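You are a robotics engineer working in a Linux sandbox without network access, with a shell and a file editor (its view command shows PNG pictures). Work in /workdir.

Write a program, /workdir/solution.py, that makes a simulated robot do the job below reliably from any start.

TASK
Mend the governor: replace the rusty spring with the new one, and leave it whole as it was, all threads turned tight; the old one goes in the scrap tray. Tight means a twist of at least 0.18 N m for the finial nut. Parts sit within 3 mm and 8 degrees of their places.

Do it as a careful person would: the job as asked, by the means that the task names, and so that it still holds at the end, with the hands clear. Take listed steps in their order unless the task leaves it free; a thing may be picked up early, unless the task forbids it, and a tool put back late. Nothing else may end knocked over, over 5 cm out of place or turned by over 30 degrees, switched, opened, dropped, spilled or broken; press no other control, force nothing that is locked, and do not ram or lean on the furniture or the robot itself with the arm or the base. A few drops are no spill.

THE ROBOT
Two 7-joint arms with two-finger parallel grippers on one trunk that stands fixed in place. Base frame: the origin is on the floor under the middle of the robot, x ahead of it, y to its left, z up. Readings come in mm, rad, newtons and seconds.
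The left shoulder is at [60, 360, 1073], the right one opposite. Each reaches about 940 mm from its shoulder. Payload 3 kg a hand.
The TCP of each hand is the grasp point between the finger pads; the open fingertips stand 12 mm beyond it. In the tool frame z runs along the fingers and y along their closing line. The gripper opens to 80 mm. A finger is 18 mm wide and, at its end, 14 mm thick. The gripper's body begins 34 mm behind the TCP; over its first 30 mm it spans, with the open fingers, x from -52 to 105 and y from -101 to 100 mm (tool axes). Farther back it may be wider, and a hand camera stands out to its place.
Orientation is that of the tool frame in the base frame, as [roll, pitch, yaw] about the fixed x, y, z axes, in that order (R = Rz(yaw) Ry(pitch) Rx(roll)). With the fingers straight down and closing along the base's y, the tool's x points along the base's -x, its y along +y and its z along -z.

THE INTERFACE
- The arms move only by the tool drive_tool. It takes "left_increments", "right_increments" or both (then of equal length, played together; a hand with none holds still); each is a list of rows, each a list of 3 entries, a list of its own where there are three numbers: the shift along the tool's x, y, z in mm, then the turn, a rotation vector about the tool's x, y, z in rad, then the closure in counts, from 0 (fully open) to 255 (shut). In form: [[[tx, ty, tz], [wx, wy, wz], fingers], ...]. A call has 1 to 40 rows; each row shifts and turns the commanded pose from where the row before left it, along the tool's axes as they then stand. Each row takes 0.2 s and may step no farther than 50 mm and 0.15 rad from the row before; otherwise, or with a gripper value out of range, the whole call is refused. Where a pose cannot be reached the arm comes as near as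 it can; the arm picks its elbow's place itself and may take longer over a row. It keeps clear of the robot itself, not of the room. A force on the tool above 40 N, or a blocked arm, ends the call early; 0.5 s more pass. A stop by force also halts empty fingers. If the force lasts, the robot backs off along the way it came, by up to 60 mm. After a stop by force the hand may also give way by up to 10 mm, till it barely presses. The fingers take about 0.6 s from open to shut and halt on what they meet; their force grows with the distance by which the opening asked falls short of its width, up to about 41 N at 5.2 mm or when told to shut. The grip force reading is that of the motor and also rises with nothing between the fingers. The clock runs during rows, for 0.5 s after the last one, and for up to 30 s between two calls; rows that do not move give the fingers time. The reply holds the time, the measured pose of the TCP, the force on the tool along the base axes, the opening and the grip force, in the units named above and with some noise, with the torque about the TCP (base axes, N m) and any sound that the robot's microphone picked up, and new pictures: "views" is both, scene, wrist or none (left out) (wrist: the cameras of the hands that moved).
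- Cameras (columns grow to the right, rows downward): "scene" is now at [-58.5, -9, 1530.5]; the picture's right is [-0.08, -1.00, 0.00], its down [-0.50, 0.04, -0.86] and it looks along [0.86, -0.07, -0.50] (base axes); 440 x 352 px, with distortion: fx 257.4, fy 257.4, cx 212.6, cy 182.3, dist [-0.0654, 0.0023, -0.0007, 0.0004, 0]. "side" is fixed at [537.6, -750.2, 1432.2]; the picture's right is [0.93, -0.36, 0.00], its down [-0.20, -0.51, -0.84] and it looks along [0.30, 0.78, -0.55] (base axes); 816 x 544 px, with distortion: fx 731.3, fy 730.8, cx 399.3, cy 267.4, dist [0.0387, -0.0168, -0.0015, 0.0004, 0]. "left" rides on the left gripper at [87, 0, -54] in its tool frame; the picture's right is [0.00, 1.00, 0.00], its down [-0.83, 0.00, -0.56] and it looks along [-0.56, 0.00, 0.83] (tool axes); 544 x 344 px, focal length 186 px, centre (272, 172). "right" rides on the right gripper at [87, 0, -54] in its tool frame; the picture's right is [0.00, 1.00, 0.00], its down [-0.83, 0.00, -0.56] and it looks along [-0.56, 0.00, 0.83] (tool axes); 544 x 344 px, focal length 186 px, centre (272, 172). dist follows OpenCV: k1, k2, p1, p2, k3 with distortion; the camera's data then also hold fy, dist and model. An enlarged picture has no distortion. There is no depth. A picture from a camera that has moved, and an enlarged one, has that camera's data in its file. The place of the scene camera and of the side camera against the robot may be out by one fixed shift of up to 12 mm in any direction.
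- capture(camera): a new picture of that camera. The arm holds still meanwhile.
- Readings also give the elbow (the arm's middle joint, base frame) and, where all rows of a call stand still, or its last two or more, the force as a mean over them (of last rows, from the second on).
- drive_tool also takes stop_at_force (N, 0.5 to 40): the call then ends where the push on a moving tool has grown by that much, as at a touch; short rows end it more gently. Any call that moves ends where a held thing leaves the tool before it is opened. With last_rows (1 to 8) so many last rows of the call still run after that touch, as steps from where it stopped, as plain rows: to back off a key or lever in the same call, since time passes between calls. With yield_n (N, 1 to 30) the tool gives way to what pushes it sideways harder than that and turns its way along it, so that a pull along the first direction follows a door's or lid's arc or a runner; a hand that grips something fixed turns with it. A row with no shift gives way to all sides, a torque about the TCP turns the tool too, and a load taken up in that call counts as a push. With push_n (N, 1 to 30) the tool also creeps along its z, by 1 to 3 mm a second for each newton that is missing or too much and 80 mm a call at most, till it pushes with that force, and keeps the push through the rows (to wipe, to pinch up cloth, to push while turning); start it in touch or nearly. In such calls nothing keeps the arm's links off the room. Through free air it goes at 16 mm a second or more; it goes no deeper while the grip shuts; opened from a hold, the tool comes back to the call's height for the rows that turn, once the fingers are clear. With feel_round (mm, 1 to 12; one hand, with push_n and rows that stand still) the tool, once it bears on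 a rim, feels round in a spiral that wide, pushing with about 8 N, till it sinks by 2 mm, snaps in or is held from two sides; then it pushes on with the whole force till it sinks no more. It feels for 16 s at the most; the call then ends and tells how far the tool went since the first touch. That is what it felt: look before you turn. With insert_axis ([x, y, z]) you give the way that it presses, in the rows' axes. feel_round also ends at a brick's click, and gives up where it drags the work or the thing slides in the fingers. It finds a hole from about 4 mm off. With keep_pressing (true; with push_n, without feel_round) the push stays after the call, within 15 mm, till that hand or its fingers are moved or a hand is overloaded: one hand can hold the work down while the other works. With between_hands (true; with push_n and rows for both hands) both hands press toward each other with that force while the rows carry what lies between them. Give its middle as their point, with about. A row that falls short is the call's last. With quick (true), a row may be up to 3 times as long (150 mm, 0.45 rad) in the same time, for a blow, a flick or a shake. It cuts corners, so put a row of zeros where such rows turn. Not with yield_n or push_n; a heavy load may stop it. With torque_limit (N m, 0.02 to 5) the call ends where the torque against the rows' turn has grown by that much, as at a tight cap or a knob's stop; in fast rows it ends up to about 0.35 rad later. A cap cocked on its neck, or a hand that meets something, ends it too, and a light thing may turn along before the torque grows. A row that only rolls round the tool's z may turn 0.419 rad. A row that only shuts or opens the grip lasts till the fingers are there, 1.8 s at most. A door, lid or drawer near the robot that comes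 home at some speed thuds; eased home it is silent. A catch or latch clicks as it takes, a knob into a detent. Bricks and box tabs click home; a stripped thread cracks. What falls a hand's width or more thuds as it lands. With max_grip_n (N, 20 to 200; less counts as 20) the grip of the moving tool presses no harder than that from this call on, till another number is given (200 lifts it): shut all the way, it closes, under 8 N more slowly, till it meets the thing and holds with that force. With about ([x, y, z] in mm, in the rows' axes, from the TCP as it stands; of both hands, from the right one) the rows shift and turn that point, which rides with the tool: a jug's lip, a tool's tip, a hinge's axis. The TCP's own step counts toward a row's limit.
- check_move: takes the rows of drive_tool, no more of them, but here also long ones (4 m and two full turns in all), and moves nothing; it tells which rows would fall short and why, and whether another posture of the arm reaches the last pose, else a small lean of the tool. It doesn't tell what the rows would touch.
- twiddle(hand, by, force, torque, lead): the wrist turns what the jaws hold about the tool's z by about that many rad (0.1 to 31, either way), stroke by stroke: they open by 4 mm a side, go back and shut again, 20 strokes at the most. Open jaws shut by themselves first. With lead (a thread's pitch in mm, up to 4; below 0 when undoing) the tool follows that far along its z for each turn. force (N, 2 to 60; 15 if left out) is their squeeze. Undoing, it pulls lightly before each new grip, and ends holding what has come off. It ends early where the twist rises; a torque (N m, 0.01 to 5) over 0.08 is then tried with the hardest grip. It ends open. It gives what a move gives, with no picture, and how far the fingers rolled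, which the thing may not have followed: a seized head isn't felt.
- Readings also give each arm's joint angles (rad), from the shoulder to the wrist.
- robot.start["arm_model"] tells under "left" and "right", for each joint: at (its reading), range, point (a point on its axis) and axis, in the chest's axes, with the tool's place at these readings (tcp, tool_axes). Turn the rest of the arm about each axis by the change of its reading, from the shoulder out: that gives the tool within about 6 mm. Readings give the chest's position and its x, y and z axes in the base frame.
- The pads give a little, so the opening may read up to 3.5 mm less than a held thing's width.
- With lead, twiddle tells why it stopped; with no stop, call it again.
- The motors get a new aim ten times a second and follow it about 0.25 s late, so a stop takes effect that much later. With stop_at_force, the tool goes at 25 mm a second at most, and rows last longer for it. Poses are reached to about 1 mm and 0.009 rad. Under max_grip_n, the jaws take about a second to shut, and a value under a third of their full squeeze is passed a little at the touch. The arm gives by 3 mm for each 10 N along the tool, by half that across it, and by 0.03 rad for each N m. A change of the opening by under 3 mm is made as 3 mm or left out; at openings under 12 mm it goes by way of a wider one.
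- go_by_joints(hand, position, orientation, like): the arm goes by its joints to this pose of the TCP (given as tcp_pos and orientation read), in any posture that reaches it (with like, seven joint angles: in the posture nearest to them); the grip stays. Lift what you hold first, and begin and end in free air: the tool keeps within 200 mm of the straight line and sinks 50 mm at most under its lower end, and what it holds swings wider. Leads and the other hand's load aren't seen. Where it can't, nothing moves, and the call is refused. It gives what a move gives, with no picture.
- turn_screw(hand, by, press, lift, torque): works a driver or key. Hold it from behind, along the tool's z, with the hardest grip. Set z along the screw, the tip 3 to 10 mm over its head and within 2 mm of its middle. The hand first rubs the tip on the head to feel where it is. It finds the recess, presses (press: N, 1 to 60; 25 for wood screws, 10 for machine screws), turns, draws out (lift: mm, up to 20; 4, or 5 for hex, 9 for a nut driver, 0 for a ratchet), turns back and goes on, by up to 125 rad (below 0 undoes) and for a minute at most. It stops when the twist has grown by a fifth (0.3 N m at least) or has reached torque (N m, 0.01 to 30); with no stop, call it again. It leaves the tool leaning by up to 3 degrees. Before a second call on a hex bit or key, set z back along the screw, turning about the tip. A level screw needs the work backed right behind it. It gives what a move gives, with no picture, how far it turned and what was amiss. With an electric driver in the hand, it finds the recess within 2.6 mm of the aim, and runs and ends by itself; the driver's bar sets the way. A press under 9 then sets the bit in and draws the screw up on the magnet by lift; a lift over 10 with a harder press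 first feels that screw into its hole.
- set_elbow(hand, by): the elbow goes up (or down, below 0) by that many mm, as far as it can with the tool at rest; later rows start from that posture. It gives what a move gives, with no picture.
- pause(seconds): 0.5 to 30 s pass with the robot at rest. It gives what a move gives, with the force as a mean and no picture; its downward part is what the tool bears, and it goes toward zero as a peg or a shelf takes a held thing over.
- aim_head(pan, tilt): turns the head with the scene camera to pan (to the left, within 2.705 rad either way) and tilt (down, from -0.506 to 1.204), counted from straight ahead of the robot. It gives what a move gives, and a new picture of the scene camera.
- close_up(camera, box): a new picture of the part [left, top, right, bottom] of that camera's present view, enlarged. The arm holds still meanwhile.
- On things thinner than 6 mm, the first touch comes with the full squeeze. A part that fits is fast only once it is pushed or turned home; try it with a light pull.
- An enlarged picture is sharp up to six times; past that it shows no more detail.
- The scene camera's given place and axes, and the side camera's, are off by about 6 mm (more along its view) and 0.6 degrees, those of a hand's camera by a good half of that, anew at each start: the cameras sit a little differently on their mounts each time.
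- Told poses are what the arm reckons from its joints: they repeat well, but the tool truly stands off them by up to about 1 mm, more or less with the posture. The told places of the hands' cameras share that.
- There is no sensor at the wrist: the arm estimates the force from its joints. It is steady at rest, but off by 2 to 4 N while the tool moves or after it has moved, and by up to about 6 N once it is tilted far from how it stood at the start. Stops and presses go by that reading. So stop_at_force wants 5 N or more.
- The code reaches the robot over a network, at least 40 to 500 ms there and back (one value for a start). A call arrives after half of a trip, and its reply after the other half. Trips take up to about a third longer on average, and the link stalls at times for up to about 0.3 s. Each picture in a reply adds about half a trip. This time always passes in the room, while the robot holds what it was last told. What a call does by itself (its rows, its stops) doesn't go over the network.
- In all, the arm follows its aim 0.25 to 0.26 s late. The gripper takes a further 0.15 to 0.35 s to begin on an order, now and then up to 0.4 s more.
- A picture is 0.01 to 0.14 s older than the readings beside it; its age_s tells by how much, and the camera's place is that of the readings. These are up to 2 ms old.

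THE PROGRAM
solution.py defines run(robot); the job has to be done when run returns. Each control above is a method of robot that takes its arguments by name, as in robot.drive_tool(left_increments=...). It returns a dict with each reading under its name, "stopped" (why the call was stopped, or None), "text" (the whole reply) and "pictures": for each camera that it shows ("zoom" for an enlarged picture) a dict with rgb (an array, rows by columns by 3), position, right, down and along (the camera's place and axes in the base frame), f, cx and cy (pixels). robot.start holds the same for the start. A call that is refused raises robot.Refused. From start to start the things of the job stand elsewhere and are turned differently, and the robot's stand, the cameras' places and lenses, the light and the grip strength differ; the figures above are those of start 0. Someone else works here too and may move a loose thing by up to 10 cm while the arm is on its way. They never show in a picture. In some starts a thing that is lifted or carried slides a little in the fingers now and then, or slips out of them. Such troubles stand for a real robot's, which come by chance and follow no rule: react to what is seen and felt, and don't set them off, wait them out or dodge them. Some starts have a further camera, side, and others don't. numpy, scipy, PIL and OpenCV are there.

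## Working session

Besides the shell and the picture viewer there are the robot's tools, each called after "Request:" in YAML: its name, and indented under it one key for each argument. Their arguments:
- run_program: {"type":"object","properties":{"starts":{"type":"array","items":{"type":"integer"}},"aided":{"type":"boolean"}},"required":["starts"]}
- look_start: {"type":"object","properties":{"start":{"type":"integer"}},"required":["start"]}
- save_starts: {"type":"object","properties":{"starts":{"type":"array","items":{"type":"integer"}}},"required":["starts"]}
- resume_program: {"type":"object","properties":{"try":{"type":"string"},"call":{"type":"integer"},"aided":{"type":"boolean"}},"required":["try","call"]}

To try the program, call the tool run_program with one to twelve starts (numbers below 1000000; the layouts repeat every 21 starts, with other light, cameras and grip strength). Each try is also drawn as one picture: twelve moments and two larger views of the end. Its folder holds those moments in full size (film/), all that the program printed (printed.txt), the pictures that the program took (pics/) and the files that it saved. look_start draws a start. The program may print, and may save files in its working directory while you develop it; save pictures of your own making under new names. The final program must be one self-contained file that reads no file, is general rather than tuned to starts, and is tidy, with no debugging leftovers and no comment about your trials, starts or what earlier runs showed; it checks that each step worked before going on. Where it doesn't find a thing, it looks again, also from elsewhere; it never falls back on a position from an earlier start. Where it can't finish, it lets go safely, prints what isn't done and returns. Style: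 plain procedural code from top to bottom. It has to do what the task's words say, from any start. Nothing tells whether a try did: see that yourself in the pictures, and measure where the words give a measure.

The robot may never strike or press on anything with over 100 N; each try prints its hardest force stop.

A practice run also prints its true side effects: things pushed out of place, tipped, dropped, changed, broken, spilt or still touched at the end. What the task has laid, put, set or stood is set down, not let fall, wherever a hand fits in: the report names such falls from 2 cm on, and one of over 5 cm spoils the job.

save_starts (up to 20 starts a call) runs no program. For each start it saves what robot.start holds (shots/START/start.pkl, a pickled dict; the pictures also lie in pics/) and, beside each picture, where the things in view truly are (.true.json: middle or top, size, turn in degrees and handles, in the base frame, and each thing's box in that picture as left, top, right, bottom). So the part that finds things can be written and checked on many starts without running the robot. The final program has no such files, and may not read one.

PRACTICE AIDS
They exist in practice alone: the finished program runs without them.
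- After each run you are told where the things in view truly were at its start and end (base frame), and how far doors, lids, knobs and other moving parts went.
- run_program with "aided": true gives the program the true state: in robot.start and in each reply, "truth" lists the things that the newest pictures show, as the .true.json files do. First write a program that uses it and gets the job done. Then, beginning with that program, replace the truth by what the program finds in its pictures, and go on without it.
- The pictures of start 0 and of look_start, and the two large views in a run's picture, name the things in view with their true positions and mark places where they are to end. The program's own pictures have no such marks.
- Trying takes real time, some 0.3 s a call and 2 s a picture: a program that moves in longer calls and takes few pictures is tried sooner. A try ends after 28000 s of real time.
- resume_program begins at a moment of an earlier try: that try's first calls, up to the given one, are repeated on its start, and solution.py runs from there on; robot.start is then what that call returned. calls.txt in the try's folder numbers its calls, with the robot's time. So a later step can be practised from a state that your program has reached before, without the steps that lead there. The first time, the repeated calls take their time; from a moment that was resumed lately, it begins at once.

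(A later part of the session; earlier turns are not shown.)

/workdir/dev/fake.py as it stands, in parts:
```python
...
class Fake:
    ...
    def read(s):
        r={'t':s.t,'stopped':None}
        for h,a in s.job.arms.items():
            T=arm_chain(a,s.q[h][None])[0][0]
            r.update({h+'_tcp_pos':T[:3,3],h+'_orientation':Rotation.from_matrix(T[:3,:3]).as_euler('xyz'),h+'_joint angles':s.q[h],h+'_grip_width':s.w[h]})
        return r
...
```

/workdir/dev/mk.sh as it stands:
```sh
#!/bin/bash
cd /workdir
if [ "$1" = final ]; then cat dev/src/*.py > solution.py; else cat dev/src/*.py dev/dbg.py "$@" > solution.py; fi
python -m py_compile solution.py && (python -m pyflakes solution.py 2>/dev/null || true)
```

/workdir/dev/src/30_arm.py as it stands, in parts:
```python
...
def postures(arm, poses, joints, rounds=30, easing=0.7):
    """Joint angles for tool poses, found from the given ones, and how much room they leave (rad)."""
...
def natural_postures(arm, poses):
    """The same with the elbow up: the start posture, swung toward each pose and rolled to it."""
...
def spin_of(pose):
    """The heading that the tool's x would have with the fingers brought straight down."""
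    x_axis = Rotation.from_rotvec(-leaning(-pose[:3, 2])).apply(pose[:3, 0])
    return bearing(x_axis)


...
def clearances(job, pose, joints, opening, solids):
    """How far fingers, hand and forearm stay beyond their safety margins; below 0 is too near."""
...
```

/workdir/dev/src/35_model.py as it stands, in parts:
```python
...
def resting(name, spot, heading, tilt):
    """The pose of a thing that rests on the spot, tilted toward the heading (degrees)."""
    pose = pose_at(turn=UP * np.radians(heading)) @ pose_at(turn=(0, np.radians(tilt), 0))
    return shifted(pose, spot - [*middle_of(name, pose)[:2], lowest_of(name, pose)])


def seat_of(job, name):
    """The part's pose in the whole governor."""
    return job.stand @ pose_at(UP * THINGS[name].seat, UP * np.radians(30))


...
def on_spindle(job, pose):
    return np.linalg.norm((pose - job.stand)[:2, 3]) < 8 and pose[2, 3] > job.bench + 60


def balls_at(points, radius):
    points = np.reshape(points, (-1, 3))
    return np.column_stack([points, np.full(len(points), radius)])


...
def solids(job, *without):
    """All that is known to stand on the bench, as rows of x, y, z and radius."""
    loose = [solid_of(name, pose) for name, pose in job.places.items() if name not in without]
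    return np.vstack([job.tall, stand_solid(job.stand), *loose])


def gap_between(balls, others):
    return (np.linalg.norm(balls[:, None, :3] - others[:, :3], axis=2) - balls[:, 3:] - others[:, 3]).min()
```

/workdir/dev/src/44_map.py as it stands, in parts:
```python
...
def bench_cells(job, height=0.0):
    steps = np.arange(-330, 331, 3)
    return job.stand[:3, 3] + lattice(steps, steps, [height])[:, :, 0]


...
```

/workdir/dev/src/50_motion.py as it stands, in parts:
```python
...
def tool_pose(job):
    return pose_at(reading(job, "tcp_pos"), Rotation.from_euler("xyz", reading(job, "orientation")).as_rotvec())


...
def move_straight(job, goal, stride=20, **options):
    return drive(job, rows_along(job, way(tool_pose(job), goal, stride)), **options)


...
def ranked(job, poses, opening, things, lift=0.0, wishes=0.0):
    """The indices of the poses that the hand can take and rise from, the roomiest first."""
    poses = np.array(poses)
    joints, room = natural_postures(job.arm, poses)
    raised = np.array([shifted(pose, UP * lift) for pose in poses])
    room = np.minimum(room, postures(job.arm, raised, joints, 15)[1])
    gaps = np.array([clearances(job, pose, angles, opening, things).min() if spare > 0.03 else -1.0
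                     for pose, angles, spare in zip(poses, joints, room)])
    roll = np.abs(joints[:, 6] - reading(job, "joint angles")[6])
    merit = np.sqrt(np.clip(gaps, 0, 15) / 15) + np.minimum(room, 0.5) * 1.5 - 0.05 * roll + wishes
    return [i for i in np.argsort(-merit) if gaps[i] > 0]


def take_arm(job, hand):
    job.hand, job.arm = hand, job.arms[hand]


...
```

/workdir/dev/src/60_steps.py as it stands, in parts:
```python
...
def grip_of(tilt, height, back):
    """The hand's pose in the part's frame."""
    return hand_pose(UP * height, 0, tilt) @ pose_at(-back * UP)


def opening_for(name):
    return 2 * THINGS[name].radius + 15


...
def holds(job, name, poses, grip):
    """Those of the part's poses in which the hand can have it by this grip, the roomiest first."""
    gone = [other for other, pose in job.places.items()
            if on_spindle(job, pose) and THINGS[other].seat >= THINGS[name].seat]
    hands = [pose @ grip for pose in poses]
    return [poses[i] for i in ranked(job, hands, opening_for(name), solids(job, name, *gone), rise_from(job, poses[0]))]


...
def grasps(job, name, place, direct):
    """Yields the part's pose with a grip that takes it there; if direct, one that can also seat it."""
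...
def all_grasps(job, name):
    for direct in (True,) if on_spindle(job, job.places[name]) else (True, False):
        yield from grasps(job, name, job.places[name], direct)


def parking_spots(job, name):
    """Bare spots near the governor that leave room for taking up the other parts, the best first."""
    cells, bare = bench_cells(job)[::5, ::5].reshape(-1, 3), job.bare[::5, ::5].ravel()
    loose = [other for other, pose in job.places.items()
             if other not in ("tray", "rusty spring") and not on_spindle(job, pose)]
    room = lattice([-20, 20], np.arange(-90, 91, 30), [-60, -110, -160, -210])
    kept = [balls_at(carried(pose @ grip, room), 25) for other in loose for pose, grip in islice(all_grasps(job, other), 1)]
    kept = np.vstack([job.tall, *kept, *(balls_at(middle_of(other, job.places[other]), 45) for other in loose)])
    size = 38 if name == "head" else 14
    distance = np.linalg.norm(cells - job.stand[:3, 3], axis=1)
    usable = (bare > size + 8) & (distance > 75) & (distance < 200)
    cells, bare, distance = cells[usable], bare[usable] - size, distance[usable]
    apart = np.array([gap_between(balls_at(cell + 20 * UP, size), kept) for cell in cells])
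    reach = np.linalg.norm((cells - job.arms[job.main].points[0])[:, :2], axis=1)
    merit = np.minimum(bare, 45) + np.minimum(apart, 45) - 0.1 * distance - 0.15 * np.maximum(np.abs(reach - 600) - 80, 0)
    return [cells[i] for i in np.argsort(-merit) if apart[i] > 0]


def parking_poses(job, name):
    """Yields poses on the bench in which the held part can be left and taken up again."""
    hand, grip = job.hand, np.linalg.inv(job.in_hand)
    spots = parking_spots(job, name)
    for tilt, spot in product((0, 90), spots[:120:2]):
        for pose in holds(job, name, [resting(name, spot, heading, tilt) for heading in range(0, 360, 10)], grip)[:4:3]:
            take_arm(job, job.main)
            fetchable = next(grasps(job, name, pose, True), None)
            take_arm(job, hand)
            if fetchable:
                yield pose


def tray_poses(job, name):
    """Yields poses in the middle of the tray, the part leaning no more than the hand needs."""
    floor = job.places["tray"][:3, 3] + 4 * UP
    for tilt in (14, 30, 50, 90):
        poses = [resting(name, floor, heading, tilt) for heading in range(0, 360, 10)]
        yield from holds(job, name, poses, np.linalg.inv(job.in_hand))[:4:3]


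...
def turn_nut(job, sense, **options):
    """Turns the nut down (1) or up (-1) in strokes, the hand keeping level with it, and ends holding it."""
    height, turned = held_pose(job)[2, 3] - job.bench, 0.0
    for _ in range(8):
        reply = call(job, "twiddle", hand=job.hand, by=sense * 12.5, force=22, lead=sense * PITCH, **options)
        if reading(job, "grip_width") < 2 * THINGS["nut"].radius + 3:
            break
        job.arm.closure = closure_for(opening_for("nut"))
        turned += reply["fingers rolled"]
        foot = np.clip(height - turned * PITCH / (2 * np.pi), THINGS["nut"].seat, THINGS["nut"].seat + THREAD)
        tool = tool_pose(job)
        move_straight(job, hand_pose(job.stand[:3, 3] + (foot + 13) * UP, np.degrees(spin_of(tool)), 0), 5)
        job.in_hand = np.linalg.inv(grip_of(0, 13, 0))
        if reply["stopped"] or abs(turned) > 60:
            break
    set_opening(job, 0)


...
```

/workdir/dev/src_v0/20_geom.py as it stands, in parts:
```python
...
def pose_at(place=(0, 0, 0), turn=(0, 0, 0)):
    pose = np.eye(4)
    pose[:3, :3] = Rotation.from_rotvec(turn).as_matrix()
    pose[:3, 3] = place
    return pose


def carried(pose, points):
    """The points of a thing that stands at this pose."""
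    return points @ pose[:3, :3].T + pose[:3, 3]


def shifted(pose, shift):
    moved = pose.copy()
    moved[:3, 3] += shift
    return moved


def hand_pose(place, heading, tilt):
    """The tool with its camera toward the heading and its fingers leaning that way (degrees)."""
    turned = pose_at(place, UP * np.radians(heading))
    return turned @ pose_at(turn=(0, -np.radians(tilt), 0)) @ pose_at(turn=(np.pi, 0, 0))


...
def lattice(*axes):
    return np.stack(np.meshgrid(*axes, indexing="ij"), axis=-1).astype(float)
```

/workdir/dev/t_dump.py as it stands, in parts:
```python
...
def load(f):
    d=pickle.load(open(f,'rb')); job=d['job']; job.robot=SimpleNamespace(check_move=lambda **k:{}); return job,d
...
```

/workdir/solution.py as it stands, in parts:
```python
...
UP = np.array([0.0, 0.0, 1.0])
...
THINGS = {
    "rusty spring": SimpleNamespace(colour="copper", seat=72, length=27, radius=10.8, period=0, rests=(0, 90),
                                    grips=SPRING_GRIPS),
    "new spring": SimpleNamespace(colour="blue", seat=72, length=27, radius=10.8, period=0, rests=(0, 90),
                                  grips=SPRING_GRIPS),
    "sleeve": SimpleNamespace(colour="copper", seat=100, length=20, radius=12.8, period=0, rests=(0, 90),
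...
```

View /workdir/v/a.png

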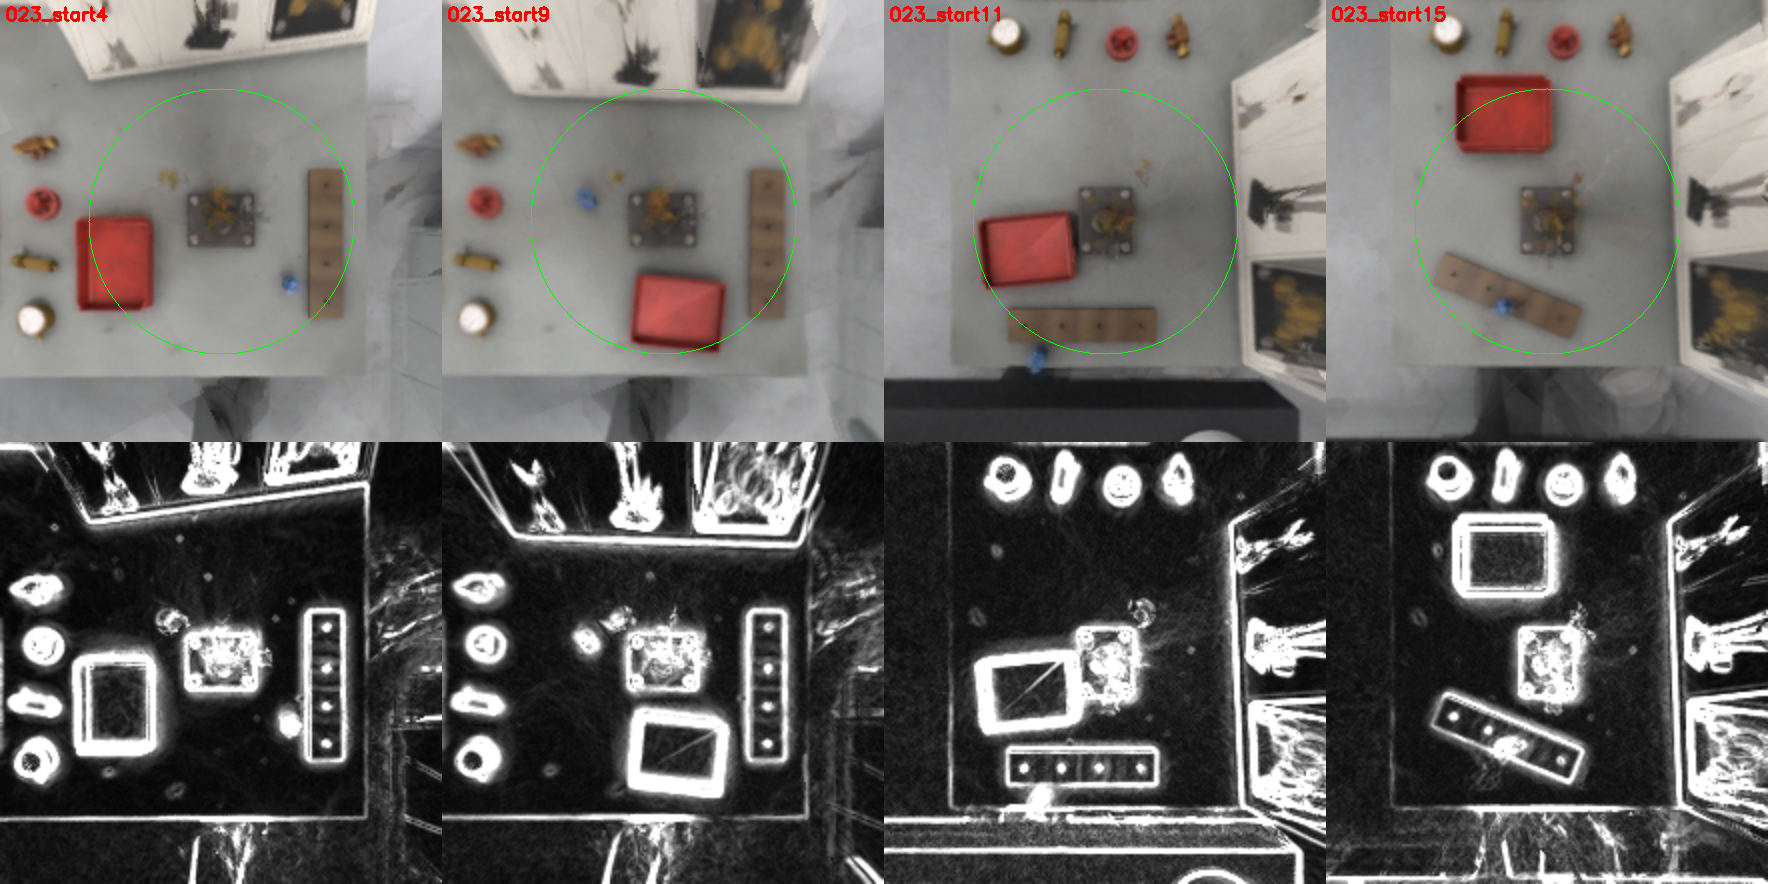

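```bash
cd /workdir && python - <<'E'
import re
p='dev/src/60_steps.py'; s=open(p).read()
a=s.index('def parking_spots'); b=s.index('def parking_poses')
s=s[:a]+'''def parking_spots(job, name):
    """Bare spots near the governor, the best first: they leave room for the head and round the new spring."""
    cells, bare = bench_cells(job)[::4, ::4].reshape(-1, 3), job.bare[::4, ::4].ravel()
    size = 38 if name == "head" else 14
    distance = np.linalg.norm(cells - job.stand[:3, 3], axis=1)
    usable = (bare > size + 4) & (distance > 75) & (distance < 200)
    cells, bare, distance = cells[usable], bare[usable] - size, distance[usable]
    taken, wanted = solids(job, name), [job.tall]
    if name == "nut" and on_spindle(job, job.places.get("head", job.stand)):
        wanted += [balls_at(spot + 20 * UP, 45) for spot in parking_spots(job, "head")[:1]]
    if not on_spindle(job, job.places.get("new spring", seat_of(job, "new spring"))):
        room = lattice([-20, 20], np.arange(-90, 91, 30), [-60, -110, -160, -210])
        wanted += [balls_at(carried(pose @ grip, room), 25) for pose, grip in islice(all_grasps(job, "new spring"), 1)]
    free, spare = (np.array([gap_between(balls_at(cell + 20 * UP, size), balls) for cell in cells])
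                   for balls in (taken, np.vstack(wanted)))
    reach = np.linalg.norm((cells - job.arms[job.main].points[0])[:, :2], axis=1)
    merit = (np.minimum(bare, 30) + np.minimum(free, 45) + 2 * np.minimum(spare, 20)
             - 0.1 * distance - 0.3 * np.maximum(np.abs(reach - 600) - 80, 0))
    return [cells[i] for i in np.argsort(-merit) if free[i] > 8]


'''+s[b:]
s=s.replace("product((0, 90), spots[:120:2])","product((0, 90), spots[:200:2])")
open(p,'w').write(s)
p='dev/src/50_motion.py'; s=open(p).read()
old=s[s.index("    raised = np.array([shifted(pose, UP * lift)"):s.index("    gaps = np.array([clearances(job, pose, angles")]
s=s.replace(old,'''    if lift:
        room = np.minimum(room, postures(job.arm, poses + pose_at(lift * UP) - np.eye(4), joints, 15)[1])
        things = np.vstack([things - [0, 0, drop, 0] for drop in range(0, 121, 15)])
        things = things[things[:, 2] > job.bench]
''')
open(p,'w').write(s)
p='dev/src/35_model.py'; s=open(p).read()
s=s.replace("- balls[:, 3:] - others[:, 3]).min()","- balls[:, 3:] - others[:, 3]).min(initial=99.0)")
open(p,'w').write(s)
E
(timeout 550 python dev/fake.py 4,5,7,9 "[0]" > /tmp/a.txt 2>&1 &  timeout 550 python dev/fake.py 11,13,14,15,16 "[0]" > /tmp/b.txt 2>&1; wait); cat /tmp/a.txt /tmp/b.txt
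```

```text
4 0 ok nR_ hR_ sR_ rR_ nR^ sR^ hR^ nR^ fails 0 elbow -393 10s
5 0 ok nL_ hL_ sL_ rL_ nL^ sL^ hL^ nL^ fails 0 elbow 0 9s
7 0 ok nL_ hL_ sL_ rL_ nL^ sL^ hL^ nL^ fails 0 elbow 0 9s
9 0 ok nR_ hR_ sR_ rR_ nR^ sR^ hR^ nR^ fails 0 elbow -571 13s
11 0 ok nL_ hL_ sL_ rL_ nL^ sL^ hL^ nL^ fails 0 elbow 0 9s
13 0 ok nL_ hL_ sL_ rL_ nL^ sL^ hL^ nL^ fails 0 elbow 0 11s
14 0 ok nR_ hR_ sR_ rR_ nR^ sR^ hR^ nR^ fails 0 elbow -402 11s
15 0 ok nL_ hL_ sL_ rL_ nL^ sL^ hL^ nL^ fails 0 elbow 0 9s
16 0 ok nL_ hL_ sL_ rL_ nL^ sL^ hL^ nL^ fails 0 elbow 0 10s
```

```bash
cd /workdir && grep -n "def parking_spots" -A3 dev/src/60_steps.py && dev/mk.sh && wc -l solution.py
```

```text
51:def parking_spots(job, name):
52-    """Bare spots near the governor, the best first: they leave room for the head and round the new spring."""
53-    cells, bare = bench_cells(job)[::4, ::4].reshape(-1, 3), job.bare[::4, ::4].ravel()
54-    size = 38 if name == "head" else 14
1388 solution.py
```

Request:
run_program:
  starts: [4]
  aided: true

```text
start 4: the program ran to its end; ended at 335 s after 65 calls; force stops 0; side effects: gv nut is still touched; picture: runs/024_start4/film.png
truly, at the start (base frame, mm): spring middle [656.0, -108.0, 754.0], turned 171.0 degrees; governor sleeve middle [750.0, -5.0, 850.0], turned -90.0 degrees; three-ball governor head middle [755.0, -5.0, 886.0], turned -90.0 degrees; finial nut middle [750.0, -5.0, 925.0], turned -90.0 degrees; rusty spring middle [750.0, -5.0, 826.0], turned -90.0 degrees; scrap tray top [685.0, 145.0, 744.0], turned -90.0 degrees; pressure gauge middle [600.0, 264.0, 749.0], turned -82.0 degrees; steam whistle middle [691.0, 263.0, 749.0], turned -100.0 degrees; brown card box right front ear middle [630.0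, 352.0, 741.0], turned to -0.0 degrees (shut 90.0, open 0.0); scrap tray middle [685.0, 145.0, 752.0], turned -90.0 degrees
truly, at the end (base frame, mm): spring middle [656.0, -108.0, 754.0], turned 171.0 degrees; governor sleeve middle [750.0, -5.0, 850.0], turned -90.0 degrees; three-ball governor head middle [755.0, -5.0, 886.0], turned -90.0 degrees; finial nut middle [391.0, -379.0, 1264.0], turned 97.0 degrees; rusty spring middle [750.0, -5.0, 826.0], turned -90.0 degrees; scrap tray top [685.0, 145.0, 744.0], turned -90.0 degrees
truly, parts that move: brown card box right front ear turns from 90 (shut) to 0 (open) degrees: -0 at the start, -0 to -0 on the way, -0 at the end; brown card box right side turns from 90 (shut) to 0 (open) degrees: 0 at the start, 0 to 0 on the way, 0 at the end; brown card box right back ear turns from 90 (shut) to 0 (open) degrees: 0 at the start, 0 to 0 on the way, 0 at the end; brown card box front wall turns from 90 (shut) to 0 (open) degrees: -0 at the start, -0 to -0 on the way, -0 at the end; brown card box inner wall turns from 90 (shut) to 0 (open) degrees: 0 at the start, 0 to 0 on the way, 0 at the end
Stopped: the hand finds no way with the nut. Not done: nut to the bench, head to the bench, sleeve to the bench, rusty spring to the tray, new spring to the spindle, sleeve to the spindle, head to the spindle, nut to the spindle
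```

```bash
cd /workdir && cut -c1-330 runs/024_start4/log.txt; ls runs/024_start4
```

```text
   3.0 #  2  survey
  30.6 # 27      > set_elbow {'hand': 'right', 'by': 29.12224771194451} tcp [ 684.4  -35.8 1016.9] w 80.0 F [-1.   0.1 -1.5] |  [ 286.9 -293.1 1298. ]
  36.8 # 33    = survey right stand [749.6  -4.6 739.1] yaw -90.0 mount [ 1.1  1.6 -3.2] cpu 1.9
  36.8 # 33  find tray
  49.6 # 39      fit1 tray found 0.76 mid [685.  145.  750.7] tilt 0.0 moved [ 1.4 -3.4 -2.9] | err [ 0.  -0.  -1.3] true tilt 0 yaw -90.0
  49.6 # 39      fit2 tray found 0.76 mid [685.  145.  750.6] tilt 0.0 moved [0. 0. 0.] | err [ 0.  -0.  -1.4] true tilt 0 yaw -90.0
  49.6 # 39  find new spring
  63.0 # 47      fit3 new spring found 0.99 mid [ 655.  -107.4  752.6] tilt 0.0 moved [ 1.4 -0.8 -3. ] | err [-1.   0.6 -1.4] true tilt 0 yaw 171.0
  63.0 # 47      fit4 new spring found 0.99 mid [ 655.  -107.4  752.6] tilt 0.0 moved [-0. -0.  0.] | err [-1.   0.6 -1.4] true tilt 0 yaw 171.0
  63.0 # 47  bring nut bench
  63.0 # 47    pick nut 0
 137.1 # 55        > twiddle {'hand': 'right', 'by': -12.5, 'force': 22, 'lead': -1.25} tcp [749.5  -4.9 926.7] w 41.0 F [-0.9  0.8  0.8] | fingers rolled: -12.497 strokes: 5 
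 200.1 # 57        > twiddle {'hand': 'right', 'by': -12.5, 'force': 22, 'lead': -1.25} tcp [749.9  -4.9 928.2] w 41.0 F [ 1.2 -0.2  0.4] | fingers rolled: -12.497 strokes: 5 
 263.6 # 59        > twiddle {'hand': 'right', 'by': -12.5, 'force': 22, 'lead': -1.25} tcp [749.3  -5.1 930.9] w 41.0 F [ 0.  -1.5  0. ] | fingers rolled: -12.497 strokes: 5 
 309.2 # 61        > twiddle {'hand': 'right', 'by': -12.5, 'force': 22, 'lead': -1.25} tcp [749.2  -5.1 937.2] w 26.1 F [-0.8 -1.2  0.8] | fingers rolled: -8.378 strokes: 5 stopped: it has come off its thread and is still held 
 311.5 # 63      = pick held nut tcp [749.2  -5.2 949. ] tilt 0 head 49 q [ 0.16  0.97  0.58  1.01 -0.49  1.28 -3.33] w 26.1 cpu 0.5
 311.5 # 63    set_down nut
 311.5 # 63      carry
calls.txt
dump01_ready.pkl
dump02_fail.pkl
film
film.png
fit01.jpg
fit01.pkl
fit02.jpg
fit02.pkl
fit03.jpg
fit03.pkl
fit04.jpg
fit04.pkl
log.txt
pics
printed.txt
solution.py
```

```bash
cd /workdir && python - <<'E'
exec(open('dev/t_dump.py').read().split("if __name__")[0])
job,d=load('runs/024_start4/dump02_fail.pkl')
print(job.held, job.in_hand, job.hand)
sp=parking_spots(job,'nut'); print(len(sp), np.array(sp[:5]))
grip=np.linalg.inv(job.in_hand)
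for spot in sp[:10]:
    P=[resting('nut',spot,h,0) for h in range(0,360,10)]
    H=holds(job,'nut',P,grip); print(spot,len(H))
    j,room=natural_postures(job.arm,np.array([p@grip for p in P])); k=room.argmax(); print(room.max(), clearances(job,P[k]@grip,j[k],opening_for('nut'),solids(job,'nut')))
E
```

```text
nut [[ 1.  0.  0.  0.]
 [-0. -1.  0. -0.]
 [-0. -0. -1. 13.]
 [ 0.  0.  0.  1.]] right
468 [[563.59 -46.63 739.11]
 [647.59  25.37 739.11]
 [707.59 -94.63 739.11]
 [647.59  37.37 739.11]
 [575.59 -46.63 739.11]]
[563.59 -46.63 739.11] 0
0.5828254636784955 [53.39  0.   26.59 25.   42.   80.48 43.  ]
[647.59  25.37 739.11] 0
0.8002508335141156 [23.26  0.   20.   25.   42.   30.15 43.  ]
[707.59 -94.63 739.11] 0
0.8079733400673592 [ -5.45   0.   -13.    25.    42.    11.28  43.  ]
[647.59  37.37 739.11] 0
0.7812075690261415 [11.39  0.   20.   25.   42.   31.67 43.  ]
[575.59 -46.63 739.11] 0
0.6235699565883948 [42.55  0.   21.18 25.   42.   73.28 43.  ]
[659.59  37.37 739.11] 0
0.7518890030472818 [14.13  0.   20.   25.   42.   20.51 43.  ]
[659.59  49.37 739.11] 0
0.7306195370965715 [ 2.31  0.   20.   25.   42.   23.89 43.  ]
[719.59 -94.63 739.11] 0
0.776921802071883 [ -7.5    0.   -11.82  25.    42.     5.58  43.  ]
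[563.59 -58.63 739.11] 0
0.5629985259943047 [46.29  0.   21.19 25.   42.   76.02 43.  ]
[647.59  13.37 739.11] 0
0.8182328676092867 [34.98  0.   20.   25.   42.   30.19 43.  ]
```

```bash
cd /workdir && python - <<'E'
p='dev/src/60_steps.py'; s=open(p).read()
old=s[s.index("    for tilt, spot in product((0, 90), spots[:200:2]):"):s.index("def tray_poses")]
s=s.replace(old,'''    for tilt, spot in product((0, 90), spots[:200:2]):
        hanging = [resting(name, spot + 5 * UP, heading, tilt) for heading in range(0, 360, 10)]
        for pose in (shifted(pose, -5 * UP) for pose in holds(job, name, hanging, grip)[:4:3]):
            take_arm(job, job.main)
            fetchable = next(grasps(job, name, pose, True), None)
            take_arm(job, hand)
            if fetchable:
                yield pose


''')
old=s[s.index("        tool = tool_pose(job)\n        move_straight(job, hand_pose(job.stand[:3, 3] + (foot + 13)"):s.index('        if reply["stopped"] or abs(turned) > 60')]
s=s.replace(old,'''        grip = grip_of(*THINGS["nut"].grips[0])
        move_straight(job, pose_at(job.stand[:3, 3] + foot * UP, UP * spin_of(tool_pose(job))) @ grip, 5)
        job.in_hand = np.linalg.inv(grip)
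''')
open(p,'w').write(s)
E
dev/mk.sh; grep -n "" runs/024_start4/calls.txt | sed -n '50,66p' | cut -c1-150
```

```text
50:50 66.9 s drive_tool
51:51 69.5 s drive_tool
52:52 70.5 s drive_tool
53:53 72.8 s drive_tool
54:54 75.4 s drive_tool
55:55 137.1 s twiddle
56:56 138.1 s drive_tool
57:57 200.1 s twiddle
58:58 201.1 s drive_tool
59:59 263.6 s twiddle
60:60 264.6 s drive_tool
61:61 309.2 s twiddle
62:62 310.2 s drive_tool
63:63 311.5 s drive_tool
64:64 328.3 s check_move
65:65 335.3 s drive_tool
```

Request:
run_program:
  starts: [4]
  aided: true

```text
start 4: the program ran to its end; ended at 817 s after 226 calls; force stops 0; side effects: none; picture: runs/025_start4/film.png
truly, at the start (base frame, mm): spring middle [656.0, -108.0, 754.0], turned 171.0 degrees; governor sleeve middle [750.0, -5.0, 850.0], turned -90.0 degrees; three-ball governor head middle [755.0, -5.0, 886.0], turned -90.0 degrees; finial nut middle [750.0, -5.0, 925.0], turned -90.0 degrees; rusty spring middle [750.0, -5.0, 826.0], turned -90.0 degrees; scrap tray top [685.0, 145.0, 744.0], turned -90.0 degrees; pressure gauge middle [600.0, 264.0, 749.0], turned -82.0 degrees; steam whistle middle [691.0, 263.0, 749.0], turned -100.0 degrees; brown card box right front ear middle [630.0, 352.0, 741.0], turned to -0.0 degrees (shut 90.0, open 0.0); scrap tray middle [685.0, 145.0, 752.0], turned -90.0 degrees
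truly, at the end (base frame, mm): spring middle [750.0, -5.0, 826.0], turned 146.0 degrees; governor sleeve middle [750.0, -5.0, 850.0], turned -3.0 degrees; three-ball governor head middle [755.0, -6.0, 886.0], turned -93.0 degrees; finial nut middle [750.0, -5.0, 925.0], turned 130.0 degrees; rusty spring middle [687.0, 138.0, 758.0], turned -100.0 degrees; scrap tray top [685.0, 145.0, 744.0], turned -90.0 degrees
truly, parts that move: brown card box right front ear turns from 90 (shut) to 0 (open) degrees: -0 at the start, -0 to -0 on the way, -0 at the end; brown card box right side turns from 90 (shut) to 0 (open) degrees: 0 at the start, 0 to 0 on the way, 0 at the end; brown card box right back ear turns from 90 (shut) to 0 (open) degrees: 0 at the start, 0 to 0 on the way, 0 at the end; brown card box front wall turns from 90 (shut) to 0 (open) degrees: -0 at the start, -0 to -0 on the way, -0 at the end; brown card box inner wall turns from 90 (shut) to 0 (open) degrees: 0 at the start, 0 to 0 on the way, 0 at the end; brown card box right lid wing turns from 90 (shut) to 0 (open) degrees: 0 at the start, 0 to 0 on the way, 0 at the end
The governor is mended.
```

```bash
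cd /workdir; cut -c1-250 runs/025_start4/log.txt | tail -n +17
```

```text
 283.6 # 63    set_down nut
 283.6 # 63      carry
 289.4 # 67          fit5 nut found 0.97 mid [563.5 -46.2 782.1] tilt 1.0 moved [ 0.7  0.6 -0.3] | err [-0.5  0.8 -0.9] true tilt 1 yaw 116.0
 290.9 # 68        = carry goal [563.5 -46.5 738.9] tcp [563.  -47.3 783.4] tilt 1 head 40 q [ 0.02  0.69  0.52  2.01 -0.6   0.58 -2.88] w 25.7 cpu 1.0
 290.9 # 68      lower
 293.3 # 69          > drive_tool {'stop_at_force': 6} tcp [563.2 -47.3 753.1] w 25.7 F [ 0.3 -0.4 -0.2] | stopped in row 6 (right hand): touch; the commanded pose now lies on the row's line, as far along as the tool got 
 293.3 # 69        = lower -0.1 cpu 0.0
 296.3 # 72        fit6 nut found 0.99 mid [563.4 -46.7 751.9] tilt 0.4 moved [-0.5  0.   0.1] | err [-0.6  0.3 -1.1] true tilt 0 yaw 116.0
 296.3 # 72  bring head bench
 296.3 # 72    pick head 0
 312.2 # 80      = pick held head tcp [749.6  -5.1 988.5] tilt 0 head -60 q [ 0.32  0.89  0.29  0.95 -0.24  1.33 -1.53] w 23.0 cpu 0.2
 312.2 # 80    set_down head
 312.2 # 80      carry
 317.5 # 84          fit7 head found 0.78 mid [575.7  38.8 795.2] tilt 0.0 moved [ 0.  -0.  -0.1] | err [-6.3 -0.2 -0.8] true tilt 0 yaw -80.0
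 319.0 # 85        = carry goal [575.5  37.5 738.9] tcp [575.7  36.9 821.8] tilt 0 head -50 q [ 0.34  0.68  0.34  1.8  -0.33  0.71 -1.41] w 23.0 cpu 0.7
 319.0 # 85      lower
 321.4 # 86          > drive_tool {'stop_at_force': 6} tcp [575.3  36.5 792.2] w 23.0 F [-0.7 -0.3 -2.1] | stopped in row 6 (right hand): touch; the commanded pose now lies on the row's line, as far along as the tool got 
 321.4 # 86        = lower 0.1 cpu 0.0
 324.2 # 89        fit8 head found 0.95 mid [575.7  36.9 765. ] tilt 0.3 moved [0.5 0.3 0. ] | err [-5.3 -0.1 -1. ] true tilt 0 yaw -80.0
 324.2 # 89  bring sleeve bench
 324.2 # 89    pick sleeve 0
 340.1 # 97      = pick held sleeve tcp [750.7  -6.2 955.1] tilt 48 head 0 q [ 0.54  0.63 -0.1   1.64 -1.24  0.31 -1.55] w 25.4 cpu 0.3
 340.1 # 97    set_down sleeve
 340.1 # 97      carry
 354.6 #102          fit9 sleeve found 1.00 mid [611.5   3.2 779.6] tilt 1.0 moved [0.1 0.5 0.1] | err [-0.5  1.2 -1.4] true tilt 0 yaw -10.0
 356.0 #103        = carry goal [611.5   1.5 738.9] tcp [611.7   0.9 789.4] tilt 49 head 80 q [-0.27  0.99  0.89  1.94  0.96  0.1   0.98] w 25.4 cpu 1.8
 356.0 #103      lower
 358.5 #104          > drive_tool {'stop_at_force': 6} tcp [611.2   1.  758.9] w 25.4 F [-1.9 -3.   1.1] | stopped in row 6 (right hand): touch; the commanded pose now lies on the row's line, as far along as the tool got 
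 358.5 #104        = lower -0.2 cpu 0.0
 361.5 #107        fit10 sleeve found 0.87 mid [611.5   1.1 748.8] tilt 0.3 moved [ 0.3 -0.1  0. ] | err [-0.5  1.1 -1.2] true tilt 0 yaw -10.0
 361.5 #107  bring rusty spring tray
 361.5 #107    pick rusty spring 0
 365.5 #109        > set_elbow {'hand': 'right', 'by': 59.13547144208724} tcp [605.1 -32.8 788.6] w 36.3 F [-2.8 -2.5  3. ] |  [ 316.1 -293.  1263.8]
 380.2 #116      = pick held rusty spring tcp [749.4  -4.7 959.8] tilt 50 head 100 q [0.2  0.83 0.17 1.26 0.85 1.1  1.28] w 21.1 cpu 0.2
 380.2 #116    put_in_tray rusty spring
 391.0 #122        fit11 tray found 0.81 mid [684.7 144.9 750.4] tilt 0.0 moved [-0.6 -0.   0. ] | err [-0.3 -0.1 -1.6] true tilt 0 yaw -90.0
 391.0 #122      set_down rusty spring
 391.0 #122        carry
 401.8 #126            fit12 rusty spring found 0.78 mid [684.3 145.4 788.6] tilt 12.2 moved [-0.   0.2  0.4] | err [-0.7  0.4 -1.4] true tilt 14 yaw -101.0
 403.2 #127          = carry goal [684.7 141.6 745.5] tcp [685.1 147.3 799. ] tilt 34 head 90 q [0.57 1.07 0.08 1.21 0.73 0.64 1.62] w 21.1 cpu 0.4
 403.2 #127        lower
 405.7 #128            > drive_tool {'stop_at_force': 6} tcp [685.9 147.7 768.9] w 21.1 F [-1.3 -1.8  0.7] | stopped in row 6 (right hand): touch; the commanded pose now lies on the row's line, as far along as the tool got 
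 405.7 #128          = lower -0.0 cpu 0.0
 408.5 #131          fit13 rusty spring found 0.72 mid [686.  135.5 758.7] tilt 14.2 moved [ 0.1 -9.2  0. ] | err [-1.  -2.5  0.7] true tilt 0 yaw -100.0
 408.5 #131  bring new spring spindle
 408.5 #131    pick new spring 0
 423.4 #138        fit14 new spring found 0.98 mid [ 655.8 -107.8  752.5] tilt 0.0 moved [ 0.9 -0.3  0. ] | err [-0.2  0.2 -1.5] true tilt 0 yaw 171.0
 430.6 #142      = pick held new spring tcp [ 656.  -108.5  793.9] tilt 50 head -28 q [ 1.01  0.79 -0.58  1.93 -1.33  0.39 -0.76] w 21.1 cpu 0.4
 430.6 #142    put_on_spindle new spring
 430.6 #142      carry
 432.2 #143          > set_elbow {'hand': 'right', 'by': 18.081278756025768} tcp [ 656.3 -108.5  794. ] w 21.1 F [ 3.1 -0.3 -0.2] |  [ 264.9 -187.9 1260. ]
 436.8 #147          fit15 new spring found 0.53 mid [748.8  -3.1 948.3] tilt 0.1 moved [-0.6  0.7 -0. ] | err [-1.2 -0.1 -1.7] true tilt 0 yaw 148.0
 438.3 #148        = carry goal [749.5  -4.5 810.9] tcp [749.8  -5.2 961.3] tilt 50 head -50 q [ 0.76  0.87 -0.18  1.18 -0.81  1.19 -1.27] w 21.1 cpu 0.2
 438.3 #148      lower
 440.7 #149          > drive_tool {'stop_at_force': 6} tcp [750.1  -5.3 934. ] w 21.1 F [3.8 1.3 1.4] | stopped in row 7 (right hand): touch; the commanded pose now lies on the row's line, as far along as the tool got 
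 442.0 #150          > drive_tool {'stop_at_force': 6} tcp [750.1  -5.3 934. ] w 21.1 F [4.2 1.7 1.9] | stopped in row 2 (right hand): touch; the commanded pose now lies on the row's line, as far along as the tool got 
 442.0 #150        = lower 97.3 cpu 0.0
 452.6 #151        > drive_tool {'push_n': 8, 'feel_round': 4} tcp [750.3  -6.5 853.6] w 21.1 F [3.2 2.  0.1] | the right tool went since the first touch: [0.4, -1.2, -80.2] 
 452.6 #151      lower
 454.5 #152          > drive_tool {'stop_at_force': 6} tcp [750.2  -6.4 836.1] w 21.1 F [1.5 0.9 1.2] | stopped in row 4 (right hand): touch; the commanded pose now lies on the row's line, as far along as the tool got 
 454.5 #152        = lower -0.6 cpu 0.0
 457.5 #155        fit16 new spring found 0.81 mid [750.3  -5.3 825.7] tilt 0.4 moved [0.7 0.2 1.9] | err [ 0.3  0.7 -0.3] true tilt 0 yaw 148.0
 457.5 #155  bring sleeve spindle
 457.5 #155    pick sleeve 0
 474.2 #162        fit17 sleeve found 1.00 mid [611.8   0.9 748.8] tilt 0.3 moved [ 0.3 -0.2  0. ] | err [-0.2  0.9 -1.2] true tilt 0 yaw -10.0
 481.5 #166      = pick held sleeve tcp [611.6   1.3 788.7] tilt 48 head 90 q [0.25 0.75 0.26 1.85 1.33 0.6  0.81] w 25.0 cpu 0.5
 481.5 #166    put_on_spindle sleeve
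 481.5 #166      carry
 486.6 #170          fit18 sleeve found 1.00 mid [750.9  -4.4 944.6] tilt 0.7 moved [-0.1  0.5 -0.3] | err [-0.1  1.6 -1.4] true tilt 1 yaw 0.0
 488.1 #171        = carry goal [749.5  -4.5 838.9] tcp [748.7  -4.  954.4] tilt 49 head 100 q [0.23 0.83 0.14 1.26 0.85 1.1  1.28] w 25.0 cpu 0.2
 488.1 #171      lower
 493.2 #172          > drive_tool {'stop_at_force': 6} tcp [749.1  -4.4 858. ] w 25.0 F [-2.2 -2.6  0.2] | stopped in row 17 (right hand): touch; the commanded pose now lies on the row's line, as far along as the tool got 
 493.2 #172        = lower -0.5 cpu 0.0
 496.2 #175        fit19 sleeve found 0.85 mid [749.5  -4.8 849.7] tilt 0.2 moved [ 0.4 -0.4  1.2] | err [-0.5  1.2 -0.3] true tilt 0 yaw 0.0
 496.2 #175  bring head spindle
 496.2 #175    pick head 0
 506.7 #181        fit20 head found 0.94 mid [575.8  36.9 765. ] tilt 0.3 moved [0.1 0.  0. ] | err [-5.2 -0.1 -1. ] true tilt 0 yaw -80.0
 513.8 #185      = pick held head tcp [576.1  36.7 822. ] tilt 0 head -170 q [ 0.58  0.65  0.08  1.81 -0.07  0.69  0.53] w 23.8 cpu 0.3
 513.8 #185    put_on_spindle head
 513.8 #185      carry
 518.8 #189          fit21 head found 0.56 mid [750.7  -3.8 960.4] tilt 0.2 moved [0.5 0.  0.1] | err [-5.3  0.2 -1.6] true tilt 1 yaw -90.0
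 520.3 #190        = carry goal [749.5  -4.5 858.9] tcp [749.9  -4.7 988.5] tilt 1 head 180 q [ 0.46  0.89  0.02  0.93 -0.02  1.33  0.49] w 23.8 cpu 0.3
 520.3 #190      lower
 524.5 #191          > drive_tool {'stop_at_force': 6} tcp [750.1  -5.1 912.1] w 23.8 F [-0.4 -1.6  0.1] | stopped in row 14 (right hand): touch; the commanded pose now lies on the row's line, as far along as the tool got 
 524.5 #191        = lower 0.1 cpu 0.0
 527.5 #194        fit22 head found 0.95 mid [749.6  -4.9 884.9] tilt 0.4 moved [-0.2  0.3 -0. ] | err [-5.4  1.1 -1.1] true tilt 0 yaw -90.0
 527.5 #194  bring nut spindle
 527.5 #194    pick nut 0
 534.7 #199        fit23 nut found 0.95 mid [563.7 -46.7 751.9] tilt 0.4 moved [0.4 0.1 0. ] | err [-0.3  0.3 -1.1] true tilt 0 yaw 116.0
 542.3 #203      = pick held nut tcp [563.6 -46.2 782.2] tilt 1 head -161 q [ 0.46  0.61  0.09  2.02 -0.1   0.53  0.3 ] w 26.1 cpu 0.4
 542.3 #203    put_on_spindle nut
 542.3 #203      carry
 547.4 #207          fit24 nut found 0.40 mid [748.6  -4.7 948.5] tilt 1.2 moved [-0.5 -0.2 -0.8] | err [ 0.6  0.3 -1.5] true tilt 1 yaw 119.0
 548.9 #208        = carry goal [749.5  -4.5 910.9] tcp [748.9  -4.8 948.1] tilt 0 head -160 q [ 0.42  0.89  0.09  1.03 -0.08  1.22  0.15] w 26.1 cpu 0.1
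 548.9 #208      lower
 550.8 #209          > drive_tool {'stop_at_force': 6} tcp [749.7  -5.1 931.6] w 26.1 F [-0.2 -0.6  3.2] | stopped in row 4 (right hand): touch; the commanded pose now lies on the row's line, as far along as the tool got 
 550.8 #209        = lower 0.2 cpu 0.0
 550.8 #209      tighten
 602.5 #210          > twiddle {'hand': 'right', 'by': 12.5, 'force': 22, 'lead': 1.25, 'torque': 0.25} tcp [748.8  -5.5 929.9] w 41.0 F [ 0.5 -1.8  0.1] | fingers rolled: 12.497 strokes: 6 
 656.1 #212          > twiddle {'hand': 'right', 'by': 12.5, 'force': 22, 'lead': 1.25, 'torque': 0.25} tcp [749.1  -5.2 927.6] w 41.0 F [ 0.4  1.  -0.8] | fingers rolled: 12.497 strokes: 6 
 709.8 #214          > twiddle {'hand': 'right', 'by': 12.5, 'force': 22, 'lead': 1.25, 'torque': 0.25} tcp [749.5  -5.3 924.6] w 41.0 F [-0.2 -1.3 -1.4] | fingers rolled: 12.497 strokes: 6 
 787.9 #216          > twiddle {'hand': 'right', 'by': 12.5, 'force': 22, 'lead': 1.25, 'torque': 0.25} tcp [749.3  -5.3 925.4] w 40.6 F [-1.9 -1.  -0.5] | fingers rolled: 12.374 strokes: 8 
 802.8 #218          > twiddle {'hand': 'right', 'by': 12.5, 'force': 22, 'lead': 1.25, 'torque': 0.25} tcp [750.3  -4.8 924.9] w 41.0 F [ 0.3 -0.6 -0.1] | fingers rolled: 0.035 strokes: 2 stopped: the twist at the wrist rose to the torque asked for 
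 806.3 #221          > drive_tool {'torque_limit': 0.25} tcp [749.6  -5.  924.7] w 25.7 F [ 0.9 -2.8  0.5] | stopped in row 2 (right hand): the torque grew by the amount asked 
 806.3 #221        = tighten True cpu 0.3
 809.3 #224        fit25 nut found 0.87 mid [749.3  -4.7 924.4] tilt 0.1 moved [-0.3  0.3  0.7] | err [-0.7  0.3 -0.6] true tilt 0 yaw 130.0
```

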